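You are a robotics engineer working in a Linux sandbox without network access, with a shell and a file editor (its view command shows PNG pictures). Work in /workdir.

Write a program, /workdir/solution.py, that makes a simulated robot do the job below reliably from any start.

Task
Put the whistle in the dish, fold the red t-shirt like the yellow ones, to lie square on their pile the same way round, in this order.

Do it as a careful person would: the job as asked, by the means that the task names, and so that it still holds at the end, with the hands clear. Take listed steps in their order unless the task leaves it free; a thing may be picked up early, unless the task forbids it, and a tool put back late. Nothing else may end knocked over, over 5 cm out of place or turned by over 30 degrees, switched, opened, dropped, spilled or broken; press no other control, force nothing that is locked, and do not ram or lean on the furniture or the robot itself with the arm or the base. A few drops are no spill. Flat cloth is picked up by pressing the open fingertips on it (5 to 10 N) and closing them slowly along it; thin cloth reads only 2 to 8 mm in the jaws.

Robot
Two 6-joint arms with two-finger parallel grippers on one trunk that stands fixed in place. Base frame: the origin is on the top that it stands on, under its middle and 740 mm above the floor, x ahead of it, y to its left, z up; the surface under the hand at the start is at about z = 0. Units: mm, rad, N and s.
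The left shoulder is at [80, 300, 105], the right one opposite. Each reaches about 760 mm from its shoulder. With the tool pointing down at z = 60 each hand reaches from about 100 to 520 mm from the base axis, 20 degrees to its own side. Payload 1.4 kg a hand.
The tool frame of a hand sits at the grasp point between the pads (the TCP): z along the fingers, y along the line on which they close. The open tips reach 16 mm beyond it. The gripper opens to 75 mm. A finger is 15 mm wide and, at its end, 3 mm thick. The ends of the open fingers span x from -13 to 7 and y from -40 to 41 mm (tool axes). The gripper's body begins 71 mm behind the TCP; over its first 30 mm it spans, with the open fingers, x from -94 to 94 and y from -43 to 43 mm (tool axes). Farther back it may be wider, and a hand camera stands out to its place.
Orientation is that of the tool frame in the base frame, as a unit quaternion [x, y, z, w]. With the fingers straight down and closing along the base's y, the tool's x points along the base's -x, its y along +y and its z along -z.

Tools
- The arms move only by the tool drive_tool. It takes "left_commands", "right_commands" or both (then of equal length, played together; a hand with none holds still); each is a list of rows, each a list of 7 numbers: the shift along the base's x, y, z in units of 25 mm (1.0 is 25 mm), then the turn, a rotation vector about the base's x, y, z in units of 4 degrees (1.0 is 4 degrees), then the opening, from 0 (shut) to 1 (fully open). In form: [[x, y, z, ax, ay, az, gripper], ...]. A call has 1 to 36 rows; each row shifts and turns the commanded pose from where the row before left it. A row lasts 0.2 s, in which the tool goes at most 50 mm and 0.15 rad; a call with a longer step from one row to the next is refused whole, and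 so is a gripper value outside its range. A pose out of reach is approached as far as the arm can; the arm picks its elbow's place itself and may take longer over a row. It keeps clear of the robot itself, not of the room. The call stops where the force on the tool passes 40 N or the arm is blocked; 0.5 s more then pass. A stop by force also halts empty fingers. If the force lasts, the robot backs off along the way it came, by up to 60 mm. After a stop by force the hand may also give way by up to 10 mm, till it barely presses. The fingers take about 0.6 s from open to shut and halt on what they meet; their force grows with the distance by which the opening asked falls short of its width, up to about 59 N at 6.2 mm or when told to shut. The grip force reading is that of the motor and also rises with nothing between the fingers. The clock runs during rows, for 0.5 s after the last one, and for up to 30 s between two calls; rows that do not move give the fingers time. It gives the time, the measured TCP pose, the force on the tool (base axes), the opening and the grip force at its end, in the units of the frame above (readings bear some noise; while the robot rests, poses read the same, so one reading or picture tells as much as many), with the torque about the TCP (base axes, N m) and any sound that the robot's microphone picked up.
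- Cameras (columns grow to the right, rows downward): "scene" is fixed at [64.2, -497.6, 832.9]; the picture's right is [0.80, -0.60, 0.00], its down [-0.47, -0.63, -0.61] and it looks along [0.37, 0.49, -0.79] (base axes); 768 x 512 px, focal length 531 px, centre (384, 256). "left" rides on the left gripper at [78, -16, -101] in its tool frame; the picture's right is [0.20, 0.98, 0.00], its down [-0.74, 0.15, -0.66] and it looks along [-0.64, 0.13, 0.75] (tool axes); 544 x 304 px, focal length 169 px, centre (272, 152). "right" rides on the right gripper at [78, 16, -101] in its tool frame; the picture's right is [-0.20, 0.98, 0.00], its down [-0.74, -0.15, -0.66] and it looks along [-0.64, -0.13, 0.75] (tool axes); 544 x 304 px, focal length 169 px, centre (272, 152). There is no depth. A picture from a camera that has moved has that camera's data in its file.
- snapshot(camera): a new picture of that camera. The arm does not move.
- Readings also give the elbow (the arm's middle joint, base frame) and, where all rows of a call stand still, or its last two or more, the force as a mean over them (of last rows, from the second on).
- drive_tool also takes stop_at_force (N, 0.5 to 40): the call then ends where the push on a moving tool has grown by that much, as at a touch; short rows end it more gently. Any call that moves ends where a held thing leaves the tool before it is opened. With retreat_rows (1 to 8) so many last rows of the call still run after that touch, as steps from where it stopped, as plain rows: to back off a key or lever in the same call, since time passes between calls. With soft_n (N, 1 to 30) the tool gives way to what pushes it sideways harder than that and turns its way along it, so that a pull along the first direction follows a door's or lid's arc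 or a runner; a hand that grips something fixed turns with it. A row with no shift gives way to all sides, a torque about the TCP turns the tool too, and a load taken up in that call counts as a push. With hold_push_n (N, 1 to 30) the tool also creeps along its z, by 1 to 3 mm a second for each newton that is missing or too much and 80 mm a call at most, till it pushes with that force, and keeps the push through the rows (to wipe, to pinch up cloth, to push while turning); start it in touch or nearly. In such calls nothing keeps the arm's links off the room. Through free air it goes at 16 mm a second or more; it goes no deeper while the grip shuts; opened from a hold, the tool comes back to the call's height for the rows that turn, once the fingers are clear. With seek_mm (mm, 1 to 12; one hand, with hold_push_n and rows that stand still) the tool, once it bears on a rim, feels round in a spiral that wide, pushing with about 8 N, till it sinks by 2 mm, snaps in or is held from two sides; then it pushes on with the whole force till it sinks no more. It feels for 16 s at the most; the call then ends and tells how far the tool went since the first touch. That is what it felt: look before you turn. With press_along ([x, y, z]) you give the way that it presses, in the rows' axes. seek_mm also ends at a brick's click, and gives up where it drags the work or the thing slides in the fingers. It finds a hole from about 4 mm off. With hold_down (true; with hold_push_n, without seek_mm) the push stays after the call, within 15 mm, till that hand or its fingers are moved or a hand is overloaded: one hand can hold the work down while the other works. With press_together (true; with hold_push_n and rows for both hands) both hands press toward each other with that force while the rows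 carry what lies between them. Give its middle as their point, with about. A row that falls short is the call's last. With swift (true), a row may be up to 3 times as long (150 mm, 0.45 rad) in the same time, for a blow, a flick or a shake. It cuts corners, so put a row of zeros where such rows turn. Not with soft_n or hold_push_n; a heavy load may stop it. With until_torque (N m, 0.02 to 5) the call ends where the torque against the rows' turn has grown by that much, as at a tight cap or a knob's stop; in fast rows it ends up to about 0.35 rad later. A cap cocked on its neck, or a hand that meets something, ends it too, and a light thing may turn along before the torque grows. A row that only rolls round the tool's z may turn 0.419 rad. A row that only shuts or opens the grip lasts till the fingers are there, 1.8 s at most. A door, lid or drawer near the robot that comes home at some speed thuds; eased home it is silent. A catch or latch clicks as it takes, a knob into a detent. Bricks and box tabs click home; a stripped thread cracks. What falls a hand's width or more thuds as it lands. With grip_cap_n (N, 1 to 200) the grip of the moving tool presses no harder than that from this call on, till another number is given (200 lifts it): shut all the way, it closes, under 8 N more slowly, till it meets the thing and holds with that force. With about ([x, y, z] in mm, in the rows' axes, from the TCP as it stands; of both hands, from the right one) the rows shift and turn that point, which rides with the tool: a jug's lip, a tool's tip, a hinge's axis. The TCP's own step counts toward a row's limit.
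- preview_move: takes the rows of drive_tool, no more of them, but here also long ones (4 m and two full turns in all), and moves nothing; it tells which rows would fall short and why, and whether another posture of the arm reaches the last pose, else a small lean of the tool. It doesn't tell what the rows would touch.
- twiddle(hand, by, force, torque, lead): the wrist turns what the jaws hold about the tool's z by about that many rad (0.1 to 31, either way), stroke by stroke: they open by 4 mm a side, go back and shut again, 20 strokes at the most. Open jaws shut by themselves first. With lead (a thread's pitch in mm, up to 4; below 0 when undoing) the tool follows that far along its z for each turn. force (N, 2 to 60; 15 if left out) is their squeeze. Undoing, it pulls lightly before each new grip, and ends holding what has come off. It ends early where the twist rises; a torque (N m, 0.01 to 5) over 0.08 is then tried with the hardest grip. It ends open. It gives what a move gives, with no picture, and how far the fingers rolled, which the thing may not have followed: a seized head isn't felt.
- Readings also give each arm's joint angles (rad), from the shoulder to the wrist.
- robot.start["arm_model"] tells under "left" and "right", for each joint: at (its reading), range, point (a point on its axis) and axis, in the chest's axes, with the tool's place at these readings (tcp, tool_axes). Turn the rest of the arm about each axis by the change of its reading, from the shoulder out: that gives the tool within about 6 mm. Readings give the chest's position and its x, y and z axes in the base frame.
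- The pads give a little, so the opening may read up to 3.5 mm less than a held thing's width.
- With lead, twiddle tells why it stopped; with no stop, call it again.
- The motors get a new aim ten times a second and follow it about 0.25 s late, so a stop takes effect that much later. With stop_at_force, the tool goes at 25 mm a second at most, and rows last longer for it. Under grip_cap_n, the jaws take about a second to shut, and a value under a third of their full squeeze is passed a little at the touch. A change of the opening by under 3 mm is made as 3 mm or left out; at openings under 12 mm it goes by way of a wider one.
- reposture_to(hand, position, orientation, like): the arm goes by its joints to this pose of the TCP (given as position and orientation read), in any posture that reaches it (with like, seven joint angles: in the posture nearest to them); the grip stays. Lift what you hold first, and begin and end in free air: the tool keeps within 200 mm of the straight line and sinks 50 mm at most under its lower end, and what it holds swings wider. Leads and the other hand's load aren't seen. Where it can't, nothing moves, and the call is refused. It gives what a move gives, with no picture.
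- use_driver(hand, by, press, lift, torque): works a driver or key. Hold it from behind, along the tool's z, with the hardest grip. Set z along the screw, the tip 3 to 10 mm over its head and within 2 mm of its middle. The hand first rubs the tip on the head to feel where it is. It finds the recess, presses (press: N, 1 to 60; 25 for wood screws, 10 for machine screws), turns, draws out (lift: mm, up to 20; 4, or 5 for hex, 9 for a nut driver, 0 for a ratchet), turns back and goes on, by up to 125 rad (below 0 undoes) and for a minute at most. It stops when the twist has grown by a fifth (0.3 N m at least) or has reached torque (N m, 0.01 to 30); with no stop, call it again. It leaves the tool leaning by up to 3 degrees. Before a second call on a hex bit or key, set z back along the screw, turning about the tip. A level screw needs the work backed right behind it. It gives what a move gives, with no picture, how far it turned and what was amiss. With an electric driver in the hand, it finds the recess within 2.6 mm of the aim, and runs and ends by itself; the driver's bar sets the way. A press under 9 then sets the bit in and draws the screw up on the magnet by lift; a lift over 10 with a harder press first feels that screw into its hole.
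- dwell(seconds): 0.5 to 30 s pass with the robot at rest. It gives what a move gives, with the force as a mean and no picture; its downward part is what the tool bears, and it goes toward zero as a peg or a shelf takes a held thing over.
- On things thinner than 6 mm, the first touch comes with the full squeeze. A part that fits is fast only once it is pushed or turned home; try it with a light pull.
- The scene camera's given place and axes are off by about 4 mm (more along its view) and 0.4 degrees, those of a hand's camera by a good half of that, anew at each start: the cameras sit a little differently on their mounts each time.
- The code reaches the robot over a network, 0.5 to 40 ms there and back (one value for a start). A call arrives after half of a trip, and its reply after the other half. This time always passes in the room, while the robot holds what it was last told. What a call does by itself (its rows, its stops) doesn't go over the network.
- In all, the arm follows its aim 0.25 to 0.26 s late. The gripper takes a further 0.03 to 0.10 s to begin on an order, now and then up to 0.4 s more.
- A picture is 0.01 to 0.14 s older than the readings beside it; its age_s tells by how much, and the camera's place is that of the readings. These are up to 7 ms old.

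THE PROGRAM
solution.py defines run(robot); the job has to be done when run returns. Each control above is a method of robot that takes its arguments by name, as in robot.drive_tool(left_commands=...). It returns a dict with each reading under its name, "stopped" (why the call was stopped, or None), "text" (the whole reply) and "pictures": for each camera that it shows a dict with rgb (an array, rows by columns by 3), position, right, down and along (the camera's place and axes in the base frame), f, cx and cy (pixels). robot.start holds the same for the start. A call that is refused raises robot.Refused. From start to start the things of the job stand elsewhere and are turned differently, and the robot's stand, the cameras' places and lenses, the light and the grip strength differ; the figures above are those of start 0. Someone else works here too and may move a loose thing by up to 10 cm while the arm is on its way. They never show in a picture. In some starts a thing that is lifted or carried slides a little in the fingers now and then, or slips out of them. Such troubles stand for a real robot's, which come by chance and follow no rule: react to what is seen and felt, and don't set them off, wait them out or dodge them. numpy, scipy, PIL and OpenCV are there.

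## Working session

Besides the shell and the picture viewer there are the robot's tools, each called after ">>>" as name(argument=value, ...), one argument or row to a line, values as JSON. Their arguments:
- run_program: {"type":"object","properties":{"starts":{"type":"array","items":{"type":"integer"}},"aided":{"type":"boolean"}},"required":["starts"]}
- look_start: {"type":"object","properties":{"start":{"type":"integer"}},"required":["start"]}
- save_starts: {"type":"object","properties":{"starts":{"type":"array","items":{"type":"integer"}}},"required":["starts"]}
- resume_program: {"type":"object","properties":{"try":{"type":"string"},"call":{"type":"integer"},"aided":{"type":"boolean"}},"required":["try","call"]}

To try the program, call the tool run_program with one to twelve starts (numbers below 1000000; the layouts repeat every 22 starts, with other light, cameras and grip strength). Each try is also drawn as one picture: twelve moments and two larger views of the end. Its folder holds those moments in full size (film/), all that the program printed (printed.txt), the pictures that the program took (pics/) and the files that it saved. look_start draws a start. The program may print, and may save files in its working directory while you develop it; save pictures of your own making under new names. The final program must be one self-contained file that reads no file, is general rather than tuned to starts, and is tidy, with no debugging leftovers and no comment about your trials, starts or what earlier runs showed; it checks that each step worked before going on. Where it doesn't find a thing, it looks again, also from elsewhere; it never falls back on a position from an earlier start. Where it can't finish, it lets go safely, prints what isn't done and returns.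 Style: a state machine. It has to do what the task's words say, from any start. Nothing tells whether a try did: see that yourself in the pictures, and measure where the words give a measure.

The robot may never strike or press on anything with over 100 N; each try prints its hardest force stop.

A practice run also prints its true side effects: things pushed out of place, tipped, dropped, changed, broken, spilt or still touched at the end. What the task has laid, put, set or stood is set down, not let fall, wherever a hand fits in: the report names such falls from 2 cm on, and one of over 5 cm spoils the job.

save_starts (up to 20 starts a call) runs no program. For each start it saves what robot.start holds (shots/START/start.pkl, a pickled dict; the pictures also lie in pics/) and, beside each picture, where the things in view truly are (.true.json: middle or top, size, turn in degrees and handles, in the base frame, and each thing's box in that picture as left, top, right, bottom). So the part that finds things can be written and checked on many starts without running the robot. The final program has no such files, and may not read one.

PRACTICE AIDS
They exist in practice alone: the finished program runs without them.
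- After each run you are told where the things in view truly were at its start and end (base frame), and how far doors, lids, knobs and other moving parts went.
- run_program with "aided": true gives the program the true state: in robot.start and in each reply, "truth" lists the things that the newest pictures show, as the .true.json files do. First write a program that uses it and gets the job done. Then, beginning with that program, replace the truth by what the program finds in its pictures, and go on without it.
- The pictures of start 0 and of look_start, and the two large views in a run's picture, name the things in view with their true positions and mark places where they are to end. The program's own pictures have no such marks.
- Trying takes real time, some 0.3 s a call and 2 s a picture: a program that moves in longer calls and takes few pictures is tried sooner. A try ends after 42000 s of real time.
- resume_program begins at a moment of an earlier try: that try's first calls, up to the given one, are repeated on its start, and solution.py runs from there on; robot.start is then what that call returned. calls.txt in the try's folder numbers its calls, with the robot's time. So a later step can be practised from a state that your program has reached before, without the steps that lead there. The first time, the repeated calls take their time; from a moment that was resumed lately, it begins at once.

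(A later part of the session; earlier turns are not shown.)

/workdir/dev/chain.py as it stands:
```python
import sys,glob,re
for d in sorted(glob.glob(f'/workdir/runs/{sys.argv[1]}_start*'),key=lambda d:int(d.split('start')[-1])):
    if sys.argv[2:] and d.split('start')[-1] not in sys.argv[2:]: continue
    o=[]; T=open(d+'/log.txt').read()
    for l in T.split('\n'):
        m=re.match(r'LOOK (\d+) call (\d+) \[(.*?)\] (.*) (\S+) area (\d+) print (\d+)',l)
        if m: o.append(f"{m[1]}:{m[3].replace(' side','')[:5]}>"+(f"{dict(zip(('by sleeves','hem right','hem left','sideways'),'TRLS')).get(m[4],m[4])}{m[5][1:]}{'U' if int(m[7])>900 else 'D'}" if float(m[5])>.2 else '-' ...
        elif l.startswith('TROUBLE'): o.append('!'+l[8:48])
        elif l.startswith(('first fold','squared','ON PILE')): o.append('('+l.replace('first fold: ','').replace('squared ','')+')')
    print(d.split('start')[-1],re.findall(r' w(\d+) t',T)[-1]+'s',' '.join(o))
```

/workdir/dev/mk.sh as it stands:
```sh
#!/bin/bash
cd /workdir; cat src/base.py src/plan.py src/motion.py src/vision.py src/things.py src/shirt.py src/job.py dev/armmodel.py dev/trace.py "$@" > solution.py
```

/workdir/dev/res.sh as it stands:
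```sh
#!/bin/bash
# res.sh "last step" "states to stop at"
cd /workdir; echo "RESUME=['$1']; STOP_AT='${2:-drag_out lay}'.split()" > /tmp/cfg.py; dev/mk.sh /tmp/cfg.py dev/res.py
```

```bash
cd /workdir && export PYTHONDONTWRITEBYTECODE=1 && python3 dev/chain.py 040 | cut -c1-700; grep -H 'LOOK.*second side' runs/040_*/log.txt | cut -c1-120; dev/res.sh "second side"; (STEP=10 PILE=255,109 python3 dev/mock.py; grep -v '^\[' /tmp/mock/log.txt | cut -c1-220)
```

```text
88 4341s 1:>- 2:drag>- 3:ends>R.86U 4:sleev>T.83U 5:diago>L.84U 6:side>S.83U 7:first>S.82U 8:first>S.70U 9:diago>L.82U 10:side>S.44U 11:diago>- 12:drag>-
90 4379s !the whistle is not in the jaws 1:>- 2:drag>- 3:drag>- 4:ends>- 5:sleev>R.45U 6:drag>- 7:ends>T.72D 8:diago>L.64D 9:side>S.80U 10:first>S.88D (collar 93 hem 265 117169) !a hand is empty 11:first>S.90D (collar 96 hem 259 117038) 12:secon>- (<250,-219 81d 424x183> [7.35,6.31] 0.96) !a hand fell short of its goal 13:secon>- (<250,-219 81d 424x183> [7.55,6.27] 0.96) !a hand fell short of its goal !in let_go a hand fell short of its goal !in let_go a hand fell short of its goal 14:secon>- (<252,-218 81d 427x183> [6.49,3.61] 0.95) !stopped in row 13 (right hand): the forc 15:secon>- 16:drag>L.21D
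91 3834s 1:>- 2:drag>- 3:drag>- 4:ends>- 5:drag>- 6:drag>- 7:ends>L.84D 8:side>S.84U 9:first>S.71D (collar 88 hem 240 105369) 10:secon>- (<240,-246 82d 416x179> [10.94,7.93] 0.96) !a hand fell short of its goal !in let_go a hand fell short of its goal !in let_go a hand fell short of its goal !a hand fell short of its goal 11:secon>- (<238,-128 72d 349x173> [75,26] 0.89) 12:drag>R.27U 13:drag>-
92 4492s !the whistle is not in the jaws !stopped in row 2 (left hand): the held t 1:>- 2:drag>- 3:ends>R.83U 4:sleev>T.77D 5:diago>L.78D 6:side>S.84D 7:side>S.81U 8:first>S.77D (collar 89 hem 272 114000) 9:secon>- (<255,-215 83d 418x169> [10.97,3.84] 0.97) !a hand fell short of its goal !in let_go a hand fell short of its goal !in let_go a hand fell short of its goal 10:secon>- (<254,-174 86d 410x167> [8.23,5.43] 0.95) 11:half>- (<241,-84 82d 186x177> [9.58,8.02] 0.94) 12:drag>- 13:drag>-
96 3902s 1:>- 2:drag>- 3:drag>- 4:ends>- 5:sleev>S.37U 6:diago>R.44U 7:sleev>S.41U 8:diago>R.36U 9:drag>L.36U 10:ends>- 11:drag>- 12:ends>T.81U
97 4327s 1:>- 2:drag>- 3:ends>R.89U 4:sleev>T.77D 5:diago>L.71D 6:side>S.82D 7:side>S.84D 8:diago>L.82D 9:side>S.81U 10:first>S.78D (collar 83 hem 231 108331) !a hand is empty 11:first>S.79D (collar 87 hem 222 107894) 12:secon>- (<235,-260 86d 419x174> [8.86,4.49] 0.97) 13:half>- (<233,-160 86d 198x208> [9.30,3.24] 0.92)
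98 4538s !the whistle is not in the jaws 1:>- 2:drag>L.25D 3:ends>R.87U 4:sleev>T.84D 5:diago>L.70D 6:side>S.66D 7:side>S.90U 8:first>S.82D (collar 95 hem 258 114625) 9:secon>- (<235,-266 85d 429x177> [10.30,3.24] 0.97) !a hand fell short of its goal !in let_go a hand fell short of its goal !in let_go a hand fell short of its goal 10:secon>- (<242,-257 84d 413x179> [13.68,7.71] 0.96) !a hand fell short of its goal !in let_go a hand fell short of its goal !in let_go a hand fell short of its goal !a hand fell short of its goal !stopped in row 1 (left hand): the arm wa 11:secon>- 12:drag>- 13:drag>- 14:ends>L.90D
100 4264s 1:>- 2:drag>L.31D 3:ends>R.88U 4:sleev>T.73D 5:diago>L.70D 6:side>S.83D 7:side>S.87U 8:first>S.82D (collar 88 hem 227 105062) 9:secon>- (<235,-223 85d 418x165> [8.37,6.38] 0.96) !a hand fell short of its goal !in let_go a hand fell short of its goal !in let_go a hand fell short of its goal 10:secon>- (<231,-206 88d 406x162> [12.60,4.42] 0.96) 11:drag>- 12:drag>- 13:ends>R.33U
102 4009s 1:>- 2:drag>- 3:ends>R.88U 4:sleev>T.81D 5:diago>L.74U 6:side>S.87D 7:side>S.82U 8:first>S.90D (collar 87 hem 256 114888) 9:secon>- (<240,-228 82d 430x169> [10.90,2.80] 0.97) !a hand fell short of its goal 10:secon>- (<240,-228 83d 430x167> [10.39,5.31] 0.98) !a hand fell short of its goal 11:secon>- (<240,-228 82d 430x170> [11.09,2.53] 0.97) !a hand fell short of its goal 12:secon>- 13:drag>- 14:drag>- 15:ends>S.59D
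103 4916s 1:>- 2:drag>- 3:drag>- 4:ends>T.81D 5:diago>L.71D !a hand is empty 6:diago>S.90D 7:side>S.80U 8:first>S.69D (collar 72 hem 249 104194) 9:secon>- (<252,-211 82d 416x170> [10.53,6.48] 0.95) !a hand fell short of its goal !in let_go a hand fell short of its goal 10:secon>- (<259,-208 81d 422x173> [10.60,1.97] 0.95) !a hand fell short of its goal !in let_go a hand fell short of its goal !in let_go a hand fell short of its goal 11:secon>- (<266,-171 79d 410x165> [10.13,3.66] 0.94) !a hand fell short of its goal !in let_go a hand fell short of its goal !in let_go a hand fell short of its goal 12:secon>- 13:drag>- 14:drag>- 15:ends>R.34U 16:sleev>T.67D
108 3707s 1:>- 2:drag>L.25U 3:ends>R.84U 4:sleev>T.81D 5:diago>L.83D 6:side>S.85D 7:side>S.87U 8:first>S.85D (collar 89 hem 253 109588) 9:secon>- (<241,-224 85d 423x162> [9.10,3.41] 0.98) !a hand fell short of its goal 10:secon>- (<241,-224 85d 423x162> [8.63,3.29] 0.98) !a hand fell short of its goal 11:secon>- (<241,-224 85d 423x162> [9.08,3.36] 0.98) !a hand fell short of its goal 12:secon>- 13:drag>- 14:drag>- 15:ends>L.90D
109 3830s 1:>- 2:drag>- 3:ends>R.86U 4:sleev>T.78D 5:diago>L.82D 6:side>S.83D 7:side>S.85U 8:first>S.79D (collar 95 hem 242 111900) 9:secon>- (<239,-233 83d 428x180> [9.42,3.84] 0.97) !a hand fell short of its goal 10:secon>- (<239,-232 83d 429x179> [8.52,4.25] 0.97) !stopped in row 3 (left hand): the arm wa 11:secon>- (<239,-232 82d 428x179> [8.75,4.62] 0.97) !stopped in row 3 (left hand): the arm wa 12:secon>- 13:drag>- !a hand is empty 14:drag>- 15:drag>- 16:drag>-
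runs/040_start100/log.txt:LOOK 9 call 162 [second side] hem left -0.05 area 67606 print 0 hidden 0.00 trust [1,1,1]
runs/040_start100/log.txt:LOOK 10 call 179 [second side] hem left -0.03 area 64694 print 0 hidden 0.00 trust [1,1,1]
runs/040_start102/log.txt:LOOK 9 call 166 [second side] sideways -0.04 area 71625 print 0 hidden 0.00 trust [1,1,1,1,1,1
runs/040_start102/log.txt:LOOK 10 call 175 [second side] hem left -0.04 area 71700 print 0 hidden 0.00 trust [1,1,1]
runs/040_start102/log.txt:LOOK 11 call 188 [second side] sideways -0.04 area 71725 print 0 hidden 0.00 trust [1,1,1,1,1,
runs/040_start102/log.txt:LOOK 12 call 198 [second side] hem left -0.02 area 71612 print 0 hidden 0.00 trust [1,1,1]
runs/040_start103/log.txt:LOOK 9 call 158 [second side] hem left 0.02 area 68975 print 0 hidden 0.00 trust [1,1,1]
runs/040_start103/log.txt:LOOK 10 call 176 [second side] sideways 0.01 area 70094 print 0 hidden 0.00 trust [1,1,1]
runs/040_start103/log.txt:LOOK 11 call 193 [second side] sideways -0.08 area 65050 print 0 hidden 0.00 trust [1,1,1]
runs/040_start103/log.txt:LOOK 12 call 210 [second side] sideways -0.14 area 63312 print 0 hidden 0.00 trust [1,1,1]
runs/040_start108/log.txt:LOOK 9 call 158 [second side] sideways -0.10 area 68488 print 0 hidden 0.00 trust [1,1,1]
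runs/040_start108/log.txt:LOOK 10 call 167 [second side] sideways -0.10 area 68538 print 0 hidden 0.00 trust [1,1,1]
runs/040_start108/log.txt:LOOK 11 call 176 [second side] sideways -0.10 area 68519 print 0 hidden 0.00 trust [1,1,1]
runs/040_start108/log.txt:LOOK 12 call 185 [second side] sideways -0.10 area 68475 print 0 hidden 0.00 trust [1,1,1]
runs/040_start109/log.txt:LOOK 9 call 158 [second side] hem left 0.06 area 76088 print 0 hidden 0.00 trust [1,1,1]
runs/040_start109/log.txt:LOOK 10 call 167 [second side] hem left 0.03 area 76150 print 0 hidden 0.00 trust [1,1,1]
runs/040_start109/log.txt:LOOK 11 call 176 [second side] hem left 0.05 area 76062 print 0 hidden 0.00 trust [1,1,1]
runs/040_start109/log.txt:LOOK 12 call 186 [second side] hem left 0.03 area 76169 print 0 hidden 0.00 trust [1,1,1]
runs/040_start90/log.txt:LOOK 12 call 217 [second side] sideways 0.15 area 76044 print 0 hidden 0.00 trust [1,1,1]
runs/040_start90/log.txt:LOOK 13 call 229 [second side] sideways 0.03 area 76019 print 0 hidden 0.00 trust [1,1,1,1,1,1]
runs/040_start90/log.txt:LOOK 14 call 245 [second side] sideways 0.10 area 75781 print 0 hidden 0.00 trust [1,1,1]
runs/040_start90/log.txt:LOOK 15 call 259 [second side] sideways 0.08 area 75806 print 0 hidden 0.00 trust [1,1,1]
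runs/040_start91/log.txt:LOOK 10 call 189 [second side] hem left 0.15 area 72919 print 0 hidden 0.01 trust [1,1,1]
runs/040_start91/log.txt:LOOK 11 call 216 [second side] hem left -0.30 area 59838 print 0 hidden 0.03 trust [1,1,1,1,1,1
runs/040_start92/log.txt:LOOK 9 call 203 [second side] hem left 0.00 area 69588 print 0 hidden 0.00 trust [1,1,1]
runs/040_start92/log.txt:LOOK 10 call 220 [second side] hem right -0.03 area 66006 print 0 hidden 0.01 trust [1,1,1]
runs/040_start97/log.txt:LOOK 12 call 245 [second side] hem left 0.05 area 72269 print 0 hidden 0.00 trust [1,1,1,1,1,1]
runs/040_start98/log.txt:LOOK 9 call 175 [second side] hem left 0.03 area 75038 print 0 hidden 0.00 trust [1,1,1]
runs/040_start98/log.txt:LOOK 10 call 191 [second side] hem left -0.02 area 73019 print 0 hidden 0.00 trust [1,1,1]
runs/040_start98/log.txt:LOOK 11 call 210 [second side] hem right 0.08 area 65412 print 0 hidden 0.00 trust [1,1,1]
MOCK step 10 call 29: arms 10 (row 11/29) pile 65 self 17
MOCK step 11 call 51: arms 18 (row 16/17) pile 26 self 72
MOCK step 11 call 52: arms 18 (row 0/3) pile 27 self 72
pile <254,106 0d 225x200> front 580
STATE survey
STATE inspect
LOOK 1 call 17 [second side] sideways 0.19 area 81119 print 0 hidden 0.00 trust [1,1,1]
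squared <245,-245 90d 431x186> [2.00,-0.50] 1.00
STATE fold_in_half
  rehearse left 1 [-0.01,0.06,-0]
  rehearse right 0.30 [-0.32,-0.20,-0]
  aim left [-0,-0,-0] wrong 0 3724
  aim right [-0,0,0] wrong 0 2192
turn [[316,-54,0],[174,-54,0]] {left:[316,-246,20] right:[174,-246,20]} [0.00,173,0] 1.46 0.46
      l [316,-37,7] z[0,-0.10,-1] y[0,1,-0.10] r [158,-47,10] z[0.30,0,-1] y[-0.90,0.30,-0.30]
      l [316,-86,113] z[-0.10,-0.50,-0.90] y[-0,0.90,-0.50] r [175,-85,113] z[0.40,0,-0.90] y[-0.90,-0,-0.40]
      l [316,-29,113] z[0,-0.20,-1] y[-0,1,-0.20] r [175,-28,113] z[0.40,0.20,-0.90] y[-0.90,0,-0.40]
      l [316,29,113] z[0,-0.10,-1] y[-0,1,-0.10] r [175,30,113] z[0.40,0.20,-0.90] y[-0.90,0,-0.40]
      l [316,87,113] z[-0.10,-0.10,-1] y[-0,1,-0.10] r [175,88,113] z[0.50,0.30,-0.80] y[-0.90,0.40,-0.30]
      l [316,87,113] z[-0.10,-0.10,-1] y[-0,1,-0.10] r [175,88,113] z[0.50,0.30,-0.80] y[-0.90,0.40,-0.30]
      l [316,87,113] z[-0.10,-0.10,-1] y[-0,1,-0.10] r [175,88,113] z[0.50,0.50,-0.70] y[-0.90,0.40,-0.30]
      l [316,31,160] z[-0,-0.30,-1] y[-0,1,-0.30] r [175,32,160] z[0.30,0.70,-0.60] y[-0.70,0.60,0.30]
      l [316,-42,183] z[0.20,-0.30,-0.90] y[-0,1,-0.30] r [175,-41,183] z[0.10,0.80,-0.60] y[-0.20,0.60,0.80]
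      l [316,-118,177] z[0.30,-0.40,-0.90] y[-0,0.90,-0.40] r [175,-117,177] z[0.10,0.70,-0.70] y[0.30,0.60,0.70]
      l [316,-185,143] z[0.30,-0.40,-0.90] y[-0,0.90,-0.50] r [175,-184,143] z[0,0.70,-0.70] y[0.70,0.50,0.50]
      l [316,-230,88] z[0.30,-0.40,-0.80] y[-0,0.90,-0.50] r [175,-230,88] z[-0.10,0.70,-0.70] y[1,0.30,0.20]
      l [316,-246,20] z[0.30,-0.50,-0.80] y[0.30,0.80,-0.40] r [175,-246,20] z[-0.10,0.60,-0.80] y[1,0.30,0.10]
PEEK 18
STATE inspect
LOOK 2 call 37 [half] hem left 0.09 area 42088 print 0 hidden 0.00 trust [1,1,1]
squared <245,-159 90d 224x186> [2.00,-0.50] 1.00
STATE stack
  rehearse left 1 [-0.53,-0.30,0]
  rehearse right 1 [-0.18,-0.27,-0]
  aim left [-0,-0,0] wrong 0 3822
  aim right [-0,-0,0] wrong 0 2393
stack [[316,-71,0],[174,-71,0]] 199 <256,100 0d 220x198> [344,100,66] 0.75 0
      l [322,-56,7] z[-0.10,-0.10,-1] y[0.40,0.90,-0.10] r [158,-61,13] z[0.50,0,-0.90] y[-0.80,0.50,-0.40]
      l [315,-77,57] z[-0.10,-0.30,-0.90] y[0.30,0.90,-0.40] r [174,-76,57] z[0.60,0.20,-0.70] y[-0.60,0.70,-0.30]
      l [315,-96,128] z[0.10,-0.50,-0.90] y[0.20,0.90,-0.40] r [174,-95,128] z[0.70,0.40,-0.70] y[-0.50,0.90,-0]
      l [315,-130,199] z[0.20,-0.60,-0.80] y[0.20,0.80,-0.60] r [174,-130,199] z[0.60,0.30,-0.70] y[-0.40,0.90,0.10]
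      l [316,-191,284] z[0.30,-0.80,-0.50] y[0.10,0.60,-0.80] r [175,-191,284] z[0.70,0.40,-0.60] y[-0.20,0.90,0.30]
      l [307,-106,283] z[0.40,-0.60,-0.70] y[-0.20,0.70,-0.70] r [177,-159,283] z[0.50,0.50,-0.70] y[-0.50,0.90,0.20]
      l [281,-25,282] z[0.40,-0.50,-0.80] y[-0.60,0.60,-0.60] r [182,-124,282] z[0.40,0.60,-0.70] y[-0.70,0.70,0.10]
      l [242,49,281] z[0.40,-0.40,-0.80] y[-0.70,0.50,-0.50] r [187,-81,281] z[0.30,0.50,-0.80] y[-0.90,0.40,-0]
      l [191,112,280] z[0.50,-0.40,-0.80] y[-0.60,0.50,-0.60] r [190,-28,280] z[0.20,0.60,-0.80] y[-1,0.10,-0.20]
      l [160,171,279] z[0.60,-0.40,-0.70] y[-0.40,0.60,-0.70] r [160,30,279] z[0.10,0.60,-0.80] y[-1,0.10,-0.10]
      l [135,171,254] z[0.50,-0.50,-0.70] y[-0.20,0.80,-0.60] r [135,30,254] z[-0,0.50,-0.90] y[-1,0,0]
      l [183,171,223] z[0.30,-0.30,-0.90] y[-0.80,0.40,-0.40] r [183,30,223] z[0,0.40,-0.90] y[-1,0.20,0.10]
      l [229,171,189] z[0.20,-0.20,-1] y[-0.90,0.30,-0.20] r [229,30,189] z[-0,0.30,-0.90] y[-0.70,0.70,0.30]
      l [271,171,152] z[-0,-0.10,-1] y[-1,0.20,0] r [271,30,152] z[-0.20,0.40,-0.90] y[-0.50,0.70,0.40]
      l [309,171,110] z[-0.10,-0.10,-1] y[-1,0.20,0] r [308,30,110] z[-0.20,0.30,-0.90] y[-0.40,0.80,0.40]
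      l [344,171,66] z[-0.20,-0.10,-1] y[-1,0.10,0.10] r [344,30,66] z[-0.30,0.40,-0.90] y[-0.20,0.90,0.40]
PEEK 31
PEEK 34
STATE check_pile
ON PILE <255,109 0d 221x184> <256,100 0d 220x198> [[-4.75,6.50],[-2.25,6.50],[-2.25,-11],[-4.75,-11]] [2,2] 1.00 True
LOOK 3 call 69 [stack] hem left 0.09 area 41319 print 5181 hidden 0.00 trust [1,1,1,1,1,1]
STATE find_whistle
```

```bash
cd /workdir && export PYTHONDONTWRITEBYTECODE=1 && dev/mk.sh && (PILE=282,194 python3 dev/mock.py; grep -v '^\[\|^      ' /tmp/mock/log.txt | cut -c1-200)
```

```text
MOCK step 5 call 98: arms 324 (row 11/12) pile 62 self 4
MOCK step 5 call 99: arms 324 (row 0/2) pile 67 self 4
MOCK step 10 call 178: arms 21 (row 15/34) pile 66 self 39
MOCK step 11 call 202: arms 16 (row 3/28) pile 76 self 103
STATE survey
pile <280,189 0d 228x195> front 580
STATE find_whistle
whistle <488,130 56d 55x23> dish <506,265 0d 100x72>
STATE pick_whistle
close <488,130 56d 55x23> <488,130 58d 54x22>
STATE place_whistle
close <506,265 0d 100x72> <508,265 0d 102x72>
STATE find_whistle
whistle <506,265 0d 55x22> dish <506,265 0d 100x72>
STATE inspect
LOOK 1 call 37 [] hem right -0.35 area 29556 print 0 hidden 0.00 trust [1,1,1]
STATE drag_out
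  aim right [-0,0,0] wrong 0 4156
STATE inspect
LOOK 2 call 49 [drag] sideways -0.48 area 40512 print 0 hidden 0.00 trust [1,1,1]
STATE drag_out
  aim right [-0,0,0] wrong 0 3830
STATE inspect
LOOK 3 call 61 [drag] hem right -0.89 area 29469 print 0 hidden 0.00 trust [1,1,1]
option ends [[330,-114],[330,-519]] 0.28
STATE lay
  aim left [-0,-0,0] wrong 0 3514
  aim right [-0,0,-0] wrong 0 3319
lay 480 {left:[128,21,14] right:[128,-459,14]} [414,0,368]
STATE inspect
LOOK 4 call 77 [ends] hem right 0.98 area 94331 print 0 hidden 0.00 trust [1,1,1]
option sleeves [[148,26],[392,-291]] 0.65
STATE lay
  aim left [-0,0,0] wrong 0 3156
  aim right [-0,0,0] wrong 0 3745
lay 479 {left:[128,21,14] right:[128,-458,14]} [439,0,393]
STATE inspect
LOOK 5 call 93 [sleeves] by sleeves 0.98 area 123038 print 5369 hidden 0.05 trust [1,1,1]
option diagonal [[444,-66],[142,-407]] 0.52
STATE lay
  aim left [-0,0,0] wrong 0 4335
  aim right [0,0,0] wrong 0 3038
lay 480 {left:[128,21,14] right:[128,-459,14]} [379,0,333]
STATE inspect
LOOK 6 call 107 [diagonal] hem left 0.98 area 94450 print 0 hidden 0.00 trust [1,1,1]
option side [[144,17],[374,-242]] 0.82
STATE lay
  aim left [-0,0,0] wrong 0 1860
  aim right [-0,-0,-0] wrong 0 4375
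lay 390 {left:[158,21,14] right:[158,-369,14]} [429,0,383]
STATE inspect
LOOK 7 call 122 [side] sideways 0.97 area 119456 print 0 hidden 0.00 trust [1,1,1]
option side [[374,29],[318,-337]] 0.01
STATE lay
  aim left [1,-1,-0] wrong 0 4034
  aim right [-0,0,0] wrong 0 4321
lay 385 {left:[162,21,14] right:[162,-364,14]} [434,0,388]
STATE inspect
LOOK 8 call 136 [side] sideways 0.97 area 119456 print 5275 hidden 0.00 trust [1,1,1]
option first side [[371,28],[337,-328]] 0.18
STATE lay
  aim left [-0,0,0] wrong 0 3932
  aim right [0,-0,-0] wrong 0 3823
lay 362 {left:[148,-25,72] right:[148,-387,14]} [424,0,378]
STATE inspect
LOOK 9 call 149 [first side] sideways 0.93 area 110112 print 0 hidden 0.00 trust [1,1,1]
first fold: collar 92 hem 242 110112
STATE fold_second_side
  rehearse left 1 [0.06,-0.18,0]
  rehearse right 1 [-0.52,0.52,0]
  aim left [-0,-0,0] wrong 0 3954
  aim right [0,-0,0] wrong 0 3858
turn [[371,-25,0],[451,-301,0]] {left:[314,-25,15] right:[244,-301,15]} [0,0,0] 0.25 0
PEEK 61
STATE inspect
LOOK 10 call 167 [second side] sideways 0.19 area 80725 print 0 hidden 0.00 trust [1,1,1]
squared <245,-216 90d 428x186> [2,-0.50] 1.00
STATE fold_in_half
  rehearse left 1 [-0.27,0.42,-0]
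  rehearse right 1 [0.19,-0.34,-0]
  aim left [-0,-0,0] wrong 0 3862
  aim right [-0,-0,0] wrong 0 1734
turn [[316,-26,0],[174,-24,0]] {left:[316,-154,20] right:[174,-156,20]} [0.00,233,0] 0.30 0.12
PEEK 71
STATE inspect
LOOK 11 call 186 [half] hem right 0.12 area 42012 print 0 hidden 0.00 trust [1,1,1]
squared <245,-75 90d 221x186> [2,-0.50] 1.00
STATE stack
  rehearse left 1 [-0.44,-0.20,0]
  rehearse right 1 [0.02,-0.06,-0]
  aim left [-0,-0,0] wrong 0 3840
  aim right [0,-0,0] wrong 0 2185
stack [[316,11,0],[174,14,0]] 198 <280,189 0d 227x195> [367,189,66] 0.84 0.42
PEEK 84
PEEK 87
STATE check_pile
ON PILE <282,194 0d 221x184> <280,189 0d 227x195> [[-1.00,2.75],[-6.00,2.75],[-6.00,-7.25],[-1.00,-7.25]] [2,2] 1.00 True
LOOK 12 call 218 [stack] hem right 0.12 area 41369 print 5181 hidden 0.00 trust [1,1,1,1,1,1]
STATE find_whistle
whistle <506,265 0d 55x22> dish <506,265 0d 100x72>
```

>>> run_program(
  starts=[111,112,113,115,117,119,120,121,123,128,130,131],
  aided=true,
)

```text
start 111: the program ran to its end; ended at 383 s after 239 calls; force stops 0; side effects: none; picture: runs/042_start111/film.png
truly, at the start (base frame, mm): whistle middle [507.0, 156.0, 11.0], turned 118.0 degrees; dish top [514.0, 308.0, 4.0], turned 95.0 degrees; red t-shirt middle [316.0, -334.0, 28.0], its own corners (two of the hem, then the upper outer ends) [[316.0, -274.0, 36.0], [340.0, -325.0, 1.0], [311.0, -388.0, 1.0], [270.0, -237.0, 15.0]], the middle of its top edge [256.0, -339.0, 2.0], 20% lying open; folded yellow t-shirt middle [280.0, 222.0, 39.0], turned 84.0 degrees; dish middle [514.0, 308.0, 9.0], turned 95.0 degrees; folded yellow t-shirt middle [278.0, 230.0, 18.0], turned 84.0 degrees; laundry board middle [279.0, 224.0, 4.0], turned 84.0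 degrees
truly, at the end (base frame, mm): whistle middle [518.0, 315.0, 15.0], turned -83.0 degrees; dish top [514.0, 308.0, 4.0], turned 95.0 degrees; red t-shirt middle [269.0, -82.0, 12.0], its own corners (two of the hem, then the upper outer ends) [[174.0, -171.0, 19.0], [297.0, -191.0, 8.0], [281.0, -102.0, 22.0], [310.0, -74.0, 6.0]], the middle of its top edge [255.0, -196.0, 2.0], 30% lying open; folded yellow t-shirt middle [280.0, 222.0, 39.0], turned 84.0 degrees
truly, parts that move: bedside lamp switch slides from 0 (shut) to 2 (open) mm: -0 at the start, -0 to -0 on the way, -0 at the end
Not done: the red t-shirt does not lie neatly folded on the pile.

start 112: the program ran to its end; ended at 373 s after 239 calls; force stops 0; side effects: none; picture: runs/042_start112/film.png
truly, at the start (base frame, mm): whistle middle [513.0, 158.0, 11.0], turned 81.0 degrees; dish top [521.0, 288.0, 4.0], turned 81.0 degrees; red t-shirt middle [371.0, -285.0, 28.0], its own corners (two of the hem, then the upper outer ends) [[361.0, -226.0, 36.0], [393.0, -272.0, 1.0], [374.0, -339.0, 1.0], [310.0, -196.0, 15.0]], the middle of its top edge [312.0, -300.0, 2.0], 20% lying open; folded yellow t-shirt middle [292.0, 261.0, 39.0], turned 83.0 degrees; folded yellow t-shirt middle [290.0, 271.0, 18.0], turned 82.0 degrees; laundry board middle [291.0, 263.0, 4.0], turned 82.0 degrees; dish middle [521.0, 288.0, 9.0], turned 81.0 degrees
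truly, at the end (base frame, mm): whistle middle [529.0, 296.0, 15.0], turned -95.0 degrees; dish top [521.0, 288.0, 4.0], turned 81.0 degrees; red t-shirt middle [305.0, 278.0, 64.0], its own corners (two of the hem, then the upper outer ends) [[227.0, 194.0, 51.0], [266.0, 370.0, 51.0], [226.0, 275.0, 53.0], [224.0, 289.0, 69.0]], the middle of its top edge [193.0, 311.0, 51.0], 30% lying open; folded yellow t-shirt middle [293.0, 259.0, 39.0], turned 82.0 degrees
Not done: the red t-shirt does not lie neatly folded on the pile.

start 113: the program ran to its end; ended at 397 s after 280 calls; force stops 0; side effects: none; picture: runs/042_start113/film.png
truly, at the start (base frame, mm): whistle middle [435.0, 11.0, 11.0], turned 66.0 degrees; dish top [466.0, 142.0, 4.0], turned 92.0 degrees; red t-shirt middle [318.0, -468.0, 28.0], its own corners (two of the hem, then the upper outer ends) [[312.0, -408.0, 36.0], [341.0, -457.0, 1.0], [317.0, -523.0, 1.0], [263.0, -375.0, 15.0]], the middle of its top edge [258.0, -478.0, 2.0], 20% lying open; dish middle [466.0, 142.0, 9.0], turned 92.0 degrees; folded yellow t-shirt middle [262.0, 121.0, 39.0], turned 92.0 degrees; folded yellow t-shirt middle [256.0, 123.0, 18.0], turned 91.0 degrees; laundry board middle [261.0, 123.0, 4.0], turned 92.0 degrees
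truly, at the end (base frame, mm): whistle middle [469.0, 139.0, 15.0], turned -89.0 degrees; dish top [466.0, 142.0, 4.0], turned 92.0 degrees; red t-shirt middle [244.0, 124.0, 66.0], its own corners (two of the hem, then the upper outer ends) [[201.0, 50.0, 51.0], [202.0, 201.0, 54.0], [166.0, 140.0, 62.0], [187.0, 130.0, 74.0]], the middle of its top edge [150.0, 111.0, 50.0], 29% lying open
truly, parts that move: bedside lamp switch slides from 0 (shut) to 2 (open) mm: -0 at the start, -0 to -0 on the way, -0 at the end
Not done: the red t-shirt does not lie neatly folded on the pile.

start 115: the program ran to its end; ended at 368 s after 253 calls; force stops 0; side effects: none; picture: runs/042_start115/film.png
truly, at the start (base frame, mm): whistle middle [491.0, 132.0, 11.0], turned 98.0 degrees; dish top [517.0, 302.0, 4.0], turned 66.0 degrees; red t-shirt middle [437.0, -344.0, 28.0], its own corners (two of the hem, then the upper outer ends) [[448.0, -285.0, 36.0], [462.0, -340.0, 1.0], [420.0, -396.0, 1.0], [411.0, -239.0, 15.0]], the middle of its top edge [377.0, -337.0, 2.0], 20% lying open; folded yellow t-shirt middle [291.0, 261.0, 39.0], turned 90.0 degrees; folded yellow t-shirt middle [288.0, 264.0, 18.0], turned 89.0 degrees; laundry board middle [290.0, 262.0, 4.0], turned 90.0 degrees; dish middle [517.0, 302.0, 9.0], turned 66.0 degrees
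truly, at the end (base frame, mm): whistle middle [523.0, 303.0, 15.0], turned -116.0 degrees; dish top [517.0, 302.0, 4.0], turned 66.0 degrees; red t-shirt middle [286.0, 267.0, 62.0], its own corners (two of the hem, then the upper outer ends) [[193.0, 178.0, 39.0], [259.0, 385.0, 12.0], [231.0, 304.0, 53.0], [225.0, 248.0, 55.0]], the middle of its top edge [170.0, 283.0, 44.0], 32% lying open; folded yellow t-shirt middle [291.0, 261.0, 39.0], turned 90.0 degrees
truly, parts that move: bedside lamp switch slides from 0 (shut) to 2 (open) mm: -0 at the start, -0 to -0 on the way, -0 at the end
Not done: the red t-shirt does not lie neatly folded on the pile.

start 117: the program ran to its end; ended at 341 s after 226 calls; force stops 0; side effects: none; picture: runs/042_start117/film.png
truly, at the start (base frame, mm): whistle middle [497.0, 100.0, 11.0], turned 84.0 degrees; dish top [506.0, 302.0, 4.0], turned 89.0 degrees; red t-shirt middle [384.0, -338.0, 28.0], its own corners (two of the hem, then the upper outer ends) [[385.0, -278.0, 36.0], [409.0, -330.0, 1.0], [377.0, -392.0, 1.0], [341.0, -240.0, 15.0]], the middle of its top edge [324.0, -342.0, 2.0], 20% lying open; folded yellow t-shirt middle [293.0, 225.0, 39.0], turned 89.0 degrees; dish middle [506.0, 302.0, 9.0], turned 89.0 degrees; folded yellow t-shirt middle [290.0, 230.0, 18.0], turned 88.0 degrees; laundry board middle [292.0, 227.0, 4.0], turned 88.0 degrees
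truly, at the end (base frame, mm): whistle middle [516.0, 312.0, 15.0], turned -96.0 degrees; dish top [506.0, 303.0, 4.0], turned 88.0 degrees; red t-shirt middle [290.0, -88.0, 13.0], its own corners (two of the hem, then the upper outer ends) [[189.0, -168.0, 6.0], [334.0, -202.0, 23.0], [293.0, -113.0, 26.0], [341.0, -86.0, 6.0]], the middle of its top edge [289.0, -209.0, 2.0], 30% lying open; folded yellow t-shirt middle [293.0, 225.0, 39.0], turned 89.0 degrees
truly, parts that move: bedside lamp switch slides from 0 (shut) to 2 (open) mm: -0 at the start, -0 to -0 on the way, -0 at the end
Not done: the red t-shirt does not lie neatly folded on the pile.

start 119: the program ran to its end; ended at 342 s after 234 calls; force stops 0; side effects: none; picture: runs/042_start119/film.png
truly, at the start (base frame, mm): whistle middle [445.0, 59.0, 11.0], turned 94.0 degrees; dish top [462.0, 223.0, 4.0], turned 87.0 degrees; red t-shirt middle [304.0, -411.0, 28.0], its own corners (two of the hem, then the upper outer ends) [[321.0, -353.0, 36.0], [330.0, -409.0, 1.0], [283.0, -461.0, 1.0], [288.0, -304.0, 15.0]], the middle of its top edge [245.0, -398.0, 2.0], 20% lying open; dish middle [462.0, 223.0, 9.0], turned 87.0 degrees; folded yellow t-shirt middle [255.0, 109.0, 39.0], turned 84.0 degrees; folded yellow t-shirt middle [253.0, 117.0, 18.0], turned 83.0 degrees; laundry board middle [254.0, 111.0, 4.0], turned 83.0 degrees
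truly, at the end (base frame, mm): whistle middle [466.0, 220.0, 15.0], turned -92.0 degrees; dish top [462.0, 223.0, 4.0], turned 87.0 degrees; red t-shirt middle [332.0, -439.0, 17.0], its own corners (two of the hem, then the upper outer ends) [[431.0, -385.0, 18.0], [372.0, -582.0, 17.0], [288.0, -391.0, 7.0], [267.0, -293.0, 5.0]], the middle of its top edge [372.0, -354.0, 2.0], 32% lying open
Not done: the red t-shirt does not lie neatly folded on the pile.

start 120: the program ran to its end; ended at 346 s after 216 calls; force stops 0; side effects: none; picture: runs/042_start120/film.png
truly, at the start (base frame, mm): whistle middle [526.0, 52.0, 11.0], turned 97.0 degrees; dish top [504.0, 218.0, 4.0], turned -99.0 degrees; red t-shirt middle [339.0, -436.0, 28.0], its own corners (two of the hem, then the upper outer ends) [[346.0, -376.0, 36.0], [364.0, -431.0, 1.0], [326.0, -489.0, 1.0], [306.0, -333.0, 15.0]], the middle of its top edge [278.0, -433.0, 2.0], 20% lying open; dish middle [504.0, 218.0, 9.0], turned -99.0 degrees; folded yellow t-shirt middle [281.0, 125.0, 39.0], turned 100.0 degrees; folded yellow t-shirt middle [276.0, 122.0, 18.0], turned 99.0 degrees; laundry board middle [279.0, 126.0, 4.0], turned 99.0 degrees
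truly, at the end (base frame, mm): whistle middle [506.0, 218.0, 15.0], turned 86.0 degrees; dish top [504.0, 218.0, 4.0], turned -99.0 degrees; red t-shirt middle [195.0, -309.0, 10.0], its own corners (two of the hem, then the upper outer ends) [[113.0, -192.0, 21.0], [106.0, -86.0, 4.0], [387.0, -221.0, 1.0], [77.0, -519.0, 12.0]], the middle of its top edge [210.0, -381.0, 6.0], 55% lying open
truly, parts that move: bedside lamp switch slides from 0 (shut) to 2 (open) mm: -0 at the start, -0 to -0 on the way, -0 at the end
Not done: the red t-shirt does not lie neatly folded on the pile.

start 121: the program ran to its end; ended at 72 s after 78 calls; force stops 0; side effects: none; picture: runs/042_start121/film.png
truly, at the start (base frame, mm): whistle middle [512.0, 131.0, 11.0], turned 83.0 degrees; dish top [513.0, 259.0, 4.0], turned 98.0 degrees; red t-shirt middle [372.0, -365.0, 28.0], its own corners (two of the hem, then the upper outer ends) [[392.0, -308.0, 36.0], [398.0, -365.0, 1.0], [348.0, -414.0, 1.0], [363.0, -258.0, 15.0]], the middle of its top edge [314.0, -349.0, 2.0], 20% lying open; folded yellow t-shirt middle [304.0, 216.0, 39.0], turned 101.0 degrees; dish middle [513.0, 259.0, 9.0], turned 98.0 degrees; laundry board middle [303.0, 218.0, 4.0], turned 100.0 degrees
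truly, at the end (base frame, mm): whistle middle [512.0, 261.0, 15.0], turned -84.0 degrees; dish top [513.0, 259.0, 4.0], turned 98.0 degrees; red t-shirt middle [372.0, -365.0, 28.0], its own corners (two of the hem, then the upper outer ends) [[392.0, -308.0, 36.0], [398.0, -365.0, 1.0], [348.0, -414.0, 1.0], [363.0, -258.0, 15.0]], the middle of its top edge [314.0, -349.0, 2.0], 20% lying open; folded yellow t-shirt middle [304.0, 216.0, 39.0], turned 101.0 degrees
Not done: the red t-shirt does not lie neatly folded on the pile.

start 123: the program ran to its end; ended at 370 s after 242 calls; force stops 0; side effects: none; picture: runs/042_start123/film.png
truly, at the start (base frame, mm): whistle middle [522.0, 154.0, 11.0], turned 64.0 degrees; dish top [533.0, 294.0, 4.0], turned 86.0 degrees; red t-shirt middle [383.0, -329.0, 28.0], its own corners (two of the hem, then the upper outer ends) [[389.0, -269.0, 36.0], [408.0, -323.0, 1.0], [371.0, -382.0, 1.0], [349.0, -227.0, 15.0]], the middle of its top edge [322.0, -327.0, 2.0], 20% lying open; folded yellow t-shirt middle [309.0, 186.0, 39.0], turned 95.0 degrees; folded yellow t-shirt middle [303.0, 185.0, 18.0], turned 94.0 degrees; dish middle [533.0, 294.0, 9.0], turned 86.0 degrees; laundry board middle [308.0, 187.0, 4.0], turned 95.0 degrees
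truly, at the end (base frame, mm): whistle middle [535.0, 298.0, 15.0], turned 82.0 degrees; dish top [533.0, 294.0, 4.0], turned 86.0 degrees; red t-shirt middle [313.0, 173.0, 59.0], its own corners (two of the hem, then the upper outer ends) [[254.0, 59.0, 9.0], [243.0, 280.0, 46.0], [225.0, 216.0, 51.0], [284.0, 152.0, 64.0]], the middle of its top edge [192.0, 164.0, 51.0], 34% lying open; folded yellow t-shirt middle [309.0, 186.0, 39.0], turned 95.0 degrees; folded yellow t-shirt middle [303.0, 185.0, 18.0], turned 94.0 degrees
truly, parts that move: bedside lamp switch slides from 0 (shut) to 2 (open) mm: -0 at the start, -0 to -0 on the way, -0 at the end
Not done: the red t-shirt does not lie neatly folded on the pile.

start 128: the program ran to its end; ended at 367 s after 243 calls; force stops 0; side effects: none; picture: runs/042_start128/film.png
truly, at the start (base frame, mm): whistle middle [518.0, 153.0, 11.0], turned 118.0 degrees; dish top [495.0, 270.0, 4.0], turned -95.0 degrees; red t-shirt middle [360.0, -314.0, 28.0], its own corners (two of the hem, then the upper outer ends) [[355.0, -254.0, 36.0], [383.0, -303.0, 1.0], [358.0, -369.0, 1.0], [307.0, -220.0, 15.0]], the middle of its top edge [300.0, -323.0, 2.0], 20% lying open; folded yellow t-shirt middle [302.0, 257.0, 39.0], turned 91.0 degrees; folded yellow t-shirt middle [299.0, 261.0, 18.0], turned 90.0 degrees; dish middle [495.0, 270.0, 9.0], turned -95.0 degrees; laundry board middle [301.0, 259.0, 4.0], turned 90.0 degrees
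truly, at the end (base frame, mm): whistle middle [499.0, 276.0, 15.0], turned -92.0 degrees; dish top [495.0, 270.0, 4.0], turned -95.0 degrees; red t-shirt middle [311.0, 257.0, 63.0], its own corners (two of the hem, then the upper outer ends) [[229.0, 156.0, 42.0], [250.0, 347.0, 51.0], [242.0, 284.0, 51.0], [256.0, 244.0, 55.0]], the middle of its top edge [189.0, 252.0, 51.0], 33% lying open; folded yellow t-shirt middle [302.0, 257.0, 39.0], turned 91.0 degrees
truly, parts that move: bedside lamp switch slides from 0 (shut) to 2 (open) mm: -0 at the start, -0 to -0 on the way, -0 at the end

start 130: the program ran to its end; ended at 398 s after 251 calls; force stops 0; side effects: none; picture: runs/042_start130/film.png
truly, at the start (base frame, mm): whistle middle [525.0, 163.0, 11.0], turned 112.0 degrees; dish top [531.0, 320.0, 4.0], turned 90.0 degrees; red t-shirt middle [366.0, -228.0, 28.0], its own corners (two of the hem, then the upper outer ends) [[368.0, -168.0, 36.0], [391.0, -220.0, 1.0], [358.0, -282.0, 1.0], [324.0, -129.0, 15.0]], the middle of its top edge [306.0, -230.0, 2.0], 20% lying open; folded yellow t-shirt middle [309.0, 268.0, 39.0], turned 88.0 degrees; folded yellow t-shirt middle [306.0, 273.0, 18.0], turned 88.0 degrees; laundry board middle [308.0, 269.0, 4.0], turned 88.0 degrees; dish middle [531.0, 320.0, 9.0], turned 90.0 degrees
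truly, at the end (base frame, mm): whistle middle [534.0, 316.0, 15.0], turned 93.0 degrees; dish top [531.0, 320.0, 4.0], turned 90.0 degrees; red t-shirt middle [316.0, 281.0, 61.0], its own corners (two of the hem, then the upper outer ends) [[257.0, 165.0, 32.0], [265.0, 359.0, 53.0], [266.0, 308.0, 51.0], [225.0, 228.0, 52.0]], the middle of its top edge [187.0, 322.0, 33.0], 36% lying open; folded yellow t-shirt middle [309.0, 268.0, 39.0], turned 88.0 degrees
truly, parts that move: bedside lamp switch slides from 0 (shut) to 2 (open) mm: -0 at the start, -0 to -0 on the way, -0 at the end
Not done: the red t-shirt does not lie neatly folded on the pile.

start 131: the program ran to its end; ended at 343 s after 212 calls; force stops 1, the hardest at 40 N; side effects: none; picture: runs/042_start131/film.png
truly, at the start (base frame, mm): whistle middle [483.0, 165.0, 11.0], turned 97.0 degrees; dish top [510.0, 302.0, 4.0], turned 168.0 degrees; red t-shirt middle [359.0, -272.0, 28.0], its own corners (two of the hem, then the upper outer ends) [[376.0, -214.0, 36.0], [385.0, -271.0, 1.0], [338.0, -322.0, 1.0], [343.0, -165.0, 15.0]], the middle of its top edge [300.0, -259.0, 2.0], 20% lying open; folded yellow t-shirt middle [292.0, 282.0, 39.0], turned 92.0 degrees; folded yellow t-shirt middle [286.0, 284.0, 18.0], turned 91.0 degrees; laundry board middle [291.0, 284.0, 4.0], turned 92.0 degrees; dish middle [510.0, 302.0, 9.0], turned 168.0 degrees
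truly, at the end (base frame, mm): whistle middle [519.0, 298.0, 15.0], turned -18.0 degrees; dish top [510.0, 302.0, 4.0], turned 168.0 degrees; red t-shirt middle [234.0, -195.0, 6.0], its own corners (two of the hem, then the upper outer ends) [[445.0, -350.0, 2.0], [444.0, -39.0, 12.0], [120.0, 41.0, 4.0], [130.0, -425.0, 19.0]], the middle of its top edge [200.0, -194.0, 6.0], 77% lying open; folded yellow t-shirt middle [292.0, 282.0, 39.0], turned 92.0 degrees
truly, parts that move: bedside lamp switch slides from 0 (shut) to 2 (open) mm: -0 at the start, -0 to -0 on the way, -0 at the end
Not done: the red t-shirt does not lie neatly folded on the pile.
```

```bash
cd /workdir && export PYTHONDONTWRITEBYTECODE=1 && python3 dev/chain.py 042 | cut -c1-900
```

```text
111 4314s 1:>- 2:drag>L.28U 3:ends>L.25D 4:drag>- 5:ends>L.72D 6:side>S.88D 7:side>S.74U 8:diago>L.84D 9:side>S.60U 10:diago>L.86D 11:side>S.83U 12:first>S.84D (collar 88 hem 251 111888) 13:secon>- (<240,-224 82d 428x190> [12.16,2.48] 0.96) 14:half>- (<259,-84 76d 220x214> [14.05,4.35] 0.95)
112 4375s 1:>- 2:drag>- 3:drag>- 4:drag>L.21U 5:ends>R.79U 6:sleev>T.86D 7:diago>L.77D 8:side>S.81D 9:side>S.87U 10:first>S.88D (collar 92 hem 266 120600) 11:secon>- (<242,-228 84d 430x184> [18.94,4.32] 0.98) 12:half>- (<247,-88 86d 219x198> [19.95,6.82] 0.95) (ON PILE <294,270 -10d 218x220> <293,263 -8d 226x191> [[-1.19,18.22],[-9.08,27],[-0.69,5.31],[-9.59,13.63]] [8.42,6.21] 0.93 True) 13:stack>-
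113 3909s 1:>- 2:drag>- 3:drag>- 4:ends>L.88D 5:side>S.89D 6:side>S.82D 7:diago>L.80D !a hand is empty @check_hold 8:diago>S.84U 9:first>S.86D (collar 84 hem 266 114550) 10:secon>- (<242,-230 86d 427x177> [10.02,4.23] 0.97) 11:half>- (<237,-152 87d 223x195> [19.59,1.94] 0.95) !a hand is empty @grasp>take>check_hold 12:half>- (<236,-158 90d 216x199> [19.50,2] 0.92) (ON PILE <256,134 0d 204x214> <272,132 0d 217x182> [[-28,14.00],[4,14.00],[4,11.50],[-28,11.50]] [17,17] 0.86 True) 13:stack>-
115 3931s 1:>- 2:drag>- 3:ends>- 4:drag>- 5:ends>R.81D 6:sleev>T.84U 7:diago>L.73D 8:side>S.83U 9:first>S.92D (collar 95 hem 277 121756) 10:secon>- (<242,-232 83d 429x185> [10.58,4.30] 0.96) 11:half>- (<256,-76 81d 221x202> [11.28,7.10] 0.95) (ON PILE <287,273 -2d 212x227> <296,271 0d 215x185> [[-14.36,18.02],[-2.01,24],[4.66,14.74],[-21,21]] [14.93,8.47] 0.94 True) 12:stack>-
117 3657s 1:>- 2:drag>- 3:ends>L.42U 4:drag>- 5:ends>L.65U 6:side>S.86D 7:side>S.85D 8:diago>L.84D 9:side>S.86U 10:first>S.86D (collar 91 hem 247 113325) 11:secon>- (<247,-228 79d 427x187> [10.86,6.10] 0.96) 12:half>- (<276,-84 79d 228x214> [16.66,4.40] 0.93)
119 3790s 1:>- 2:drag>- 3:drag>- 4:drag>R.37D 5:ends>T.79U 6:diago>L.80D 7:side>S.72U 8:diago>L.82D 9:side>S.86U 10:first>S.87D (collar 98 hem 243 115938) !a hand is empty @turn_over>grasp>take>ch 11:first>S.87D (collar 94 hem 240 115569) 12:secon>S.28D (<247,-266 85d 429x209> [8.79,4.42] 0.96) 13:drag>-
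120 3805s 1:>- 2:drag>R.21U 3:drag>- 4:drag>- 5:ends>L.87D 6:side>S.91U 7:first>S.89D (collar 86 hem 256 112656) 8:secon>- (<246,-260 87d 425x180> [12.43,2.52] 0.96) !a hand is empty @turn_over>grasp>take>ch 9:secon>- (<248,-261 87d 423x178> [10.09,6.15] 0.96) 10:half>- (<242,-187 87d 227x207> [9.13,6.52] 0.93) 11:drag>- 12:drag>R.23D 13:ends>L.70D
121 143s 1:>- !the shirt is out of reach @plan_drag 2:>- !the shirt is out of reach @plan_drag 3:>- !the shirt is out of reach @plan_drag 4:>- !the shirt is out of reach @plan_drag 5:>- !the shirt is out of reach @plan_drag 6:>- !the shirt is out of reach @plan_drag 7:>- !the shirt is out of reach @plan_drag 8:>- !the shirt is out of reach @plan_drag 9:>- !the shirt is out of reach @plan_drag 10:>- !the shirt is out of reach @plan_drag 11:>- !the shirt is out of reach @plan_drag
123 4113s 1:>- 2:drag>- !a hand is empty @grasp>take>check_hold 3:drag>- 4:drag>L.21D 5:drag>- 6:ends>T.92U 7:diago>L.86D 8:side>S.87U 9:first>S.90D (collar 93 hem 260 115906) 10:secon>- (<250,-214 83d 426x184> [8.15,6.73] 0.95) 11:half>- (<252,-111 85d 229x207> [8.22,5.94] 0.94) !stopped in row 2 (right hand): the held  12:half>- (<257,-110 83d 231x205> [8.80,5.96] 0.94) (ON PILE <312,159 8d 217x239> <315,172 2d 213x196> [[-23,24],[10.71,0.09],[-15.93,49],[3.26,25]] [13.79,20] 0.89 True) 13:stack>-
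128 3974s 1:>- !a hand is empty @grasp>take>check_hold 2:>- 3:drag>- 4:ends>L.24D 5:drag>- 6:ends>R.86D 7:sleev>T.74D 8:diago>L.81D 9:side>S.81U 10:first>S.91D (collar 80 hem 267 114112) 11:secon>- (<239,-227 85d 423x175> [14.99,2.67] 0.97) 12:half>- (<246,-90 83d 235x193> [12.01,2.98] 0.94) (ON PILE <309,255 0d 224x221> <309,251 0d 210x190> [[-2.25,20],[-2.25,20],[-2.25,12.75],[-2.25,12.75]] [12,9.50] 0.92 True) 13:stack>-
130 4232s 1:>- 2:drag>- 3:ends>- 4:drag>- 5:ends>R.89D 6:sleev>T.78D !a hand is empty @grasp>take>check_hold 7:sleev>T.74D 8:diago>L.79D 9:side>S.78U 10:first>S.85D (collar 93 hem 258 115050) 11:secon>- (<238,-231 85d 424x188> [9.39,9.55] 0.97) !a hand is empty @turn_over>grasp>take>ch 12:secon>- (<236,-236 85d 417x190> [12.54,3.65] 0.96) 13:half>- (<247,-93 85d 228x205> [11.40,3.16] 0.95) (ON PILE <306,266 -4d 223x232> <312,265 0d 222x187> [[-0.76,14.14],[-4.86,31],[12.90,11.74],[-18.53,29]] [11.96,5.44] 0.94 True) 14:stack>-
131 3630s 1:>- 2:drag>- 3:drag>- 4:drag>- 5:ends>L.91D 6:side>S.89U 7:first>S.90D (collar 106 hem 245 116481) 8:secon>- (<243,-226 81d 425x188> [11.51,2.79] 0.97) !stopped in row 13 (left hand): the force 9:secon>- (<243,-226 81d 425x187> [11.41,2.63] 0.97) 10:half>- (<252,-78 77d 208x216> [10.54,6.15] 0.93) 11:drag>- 12:drag>- 13:ends>T.86U
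```

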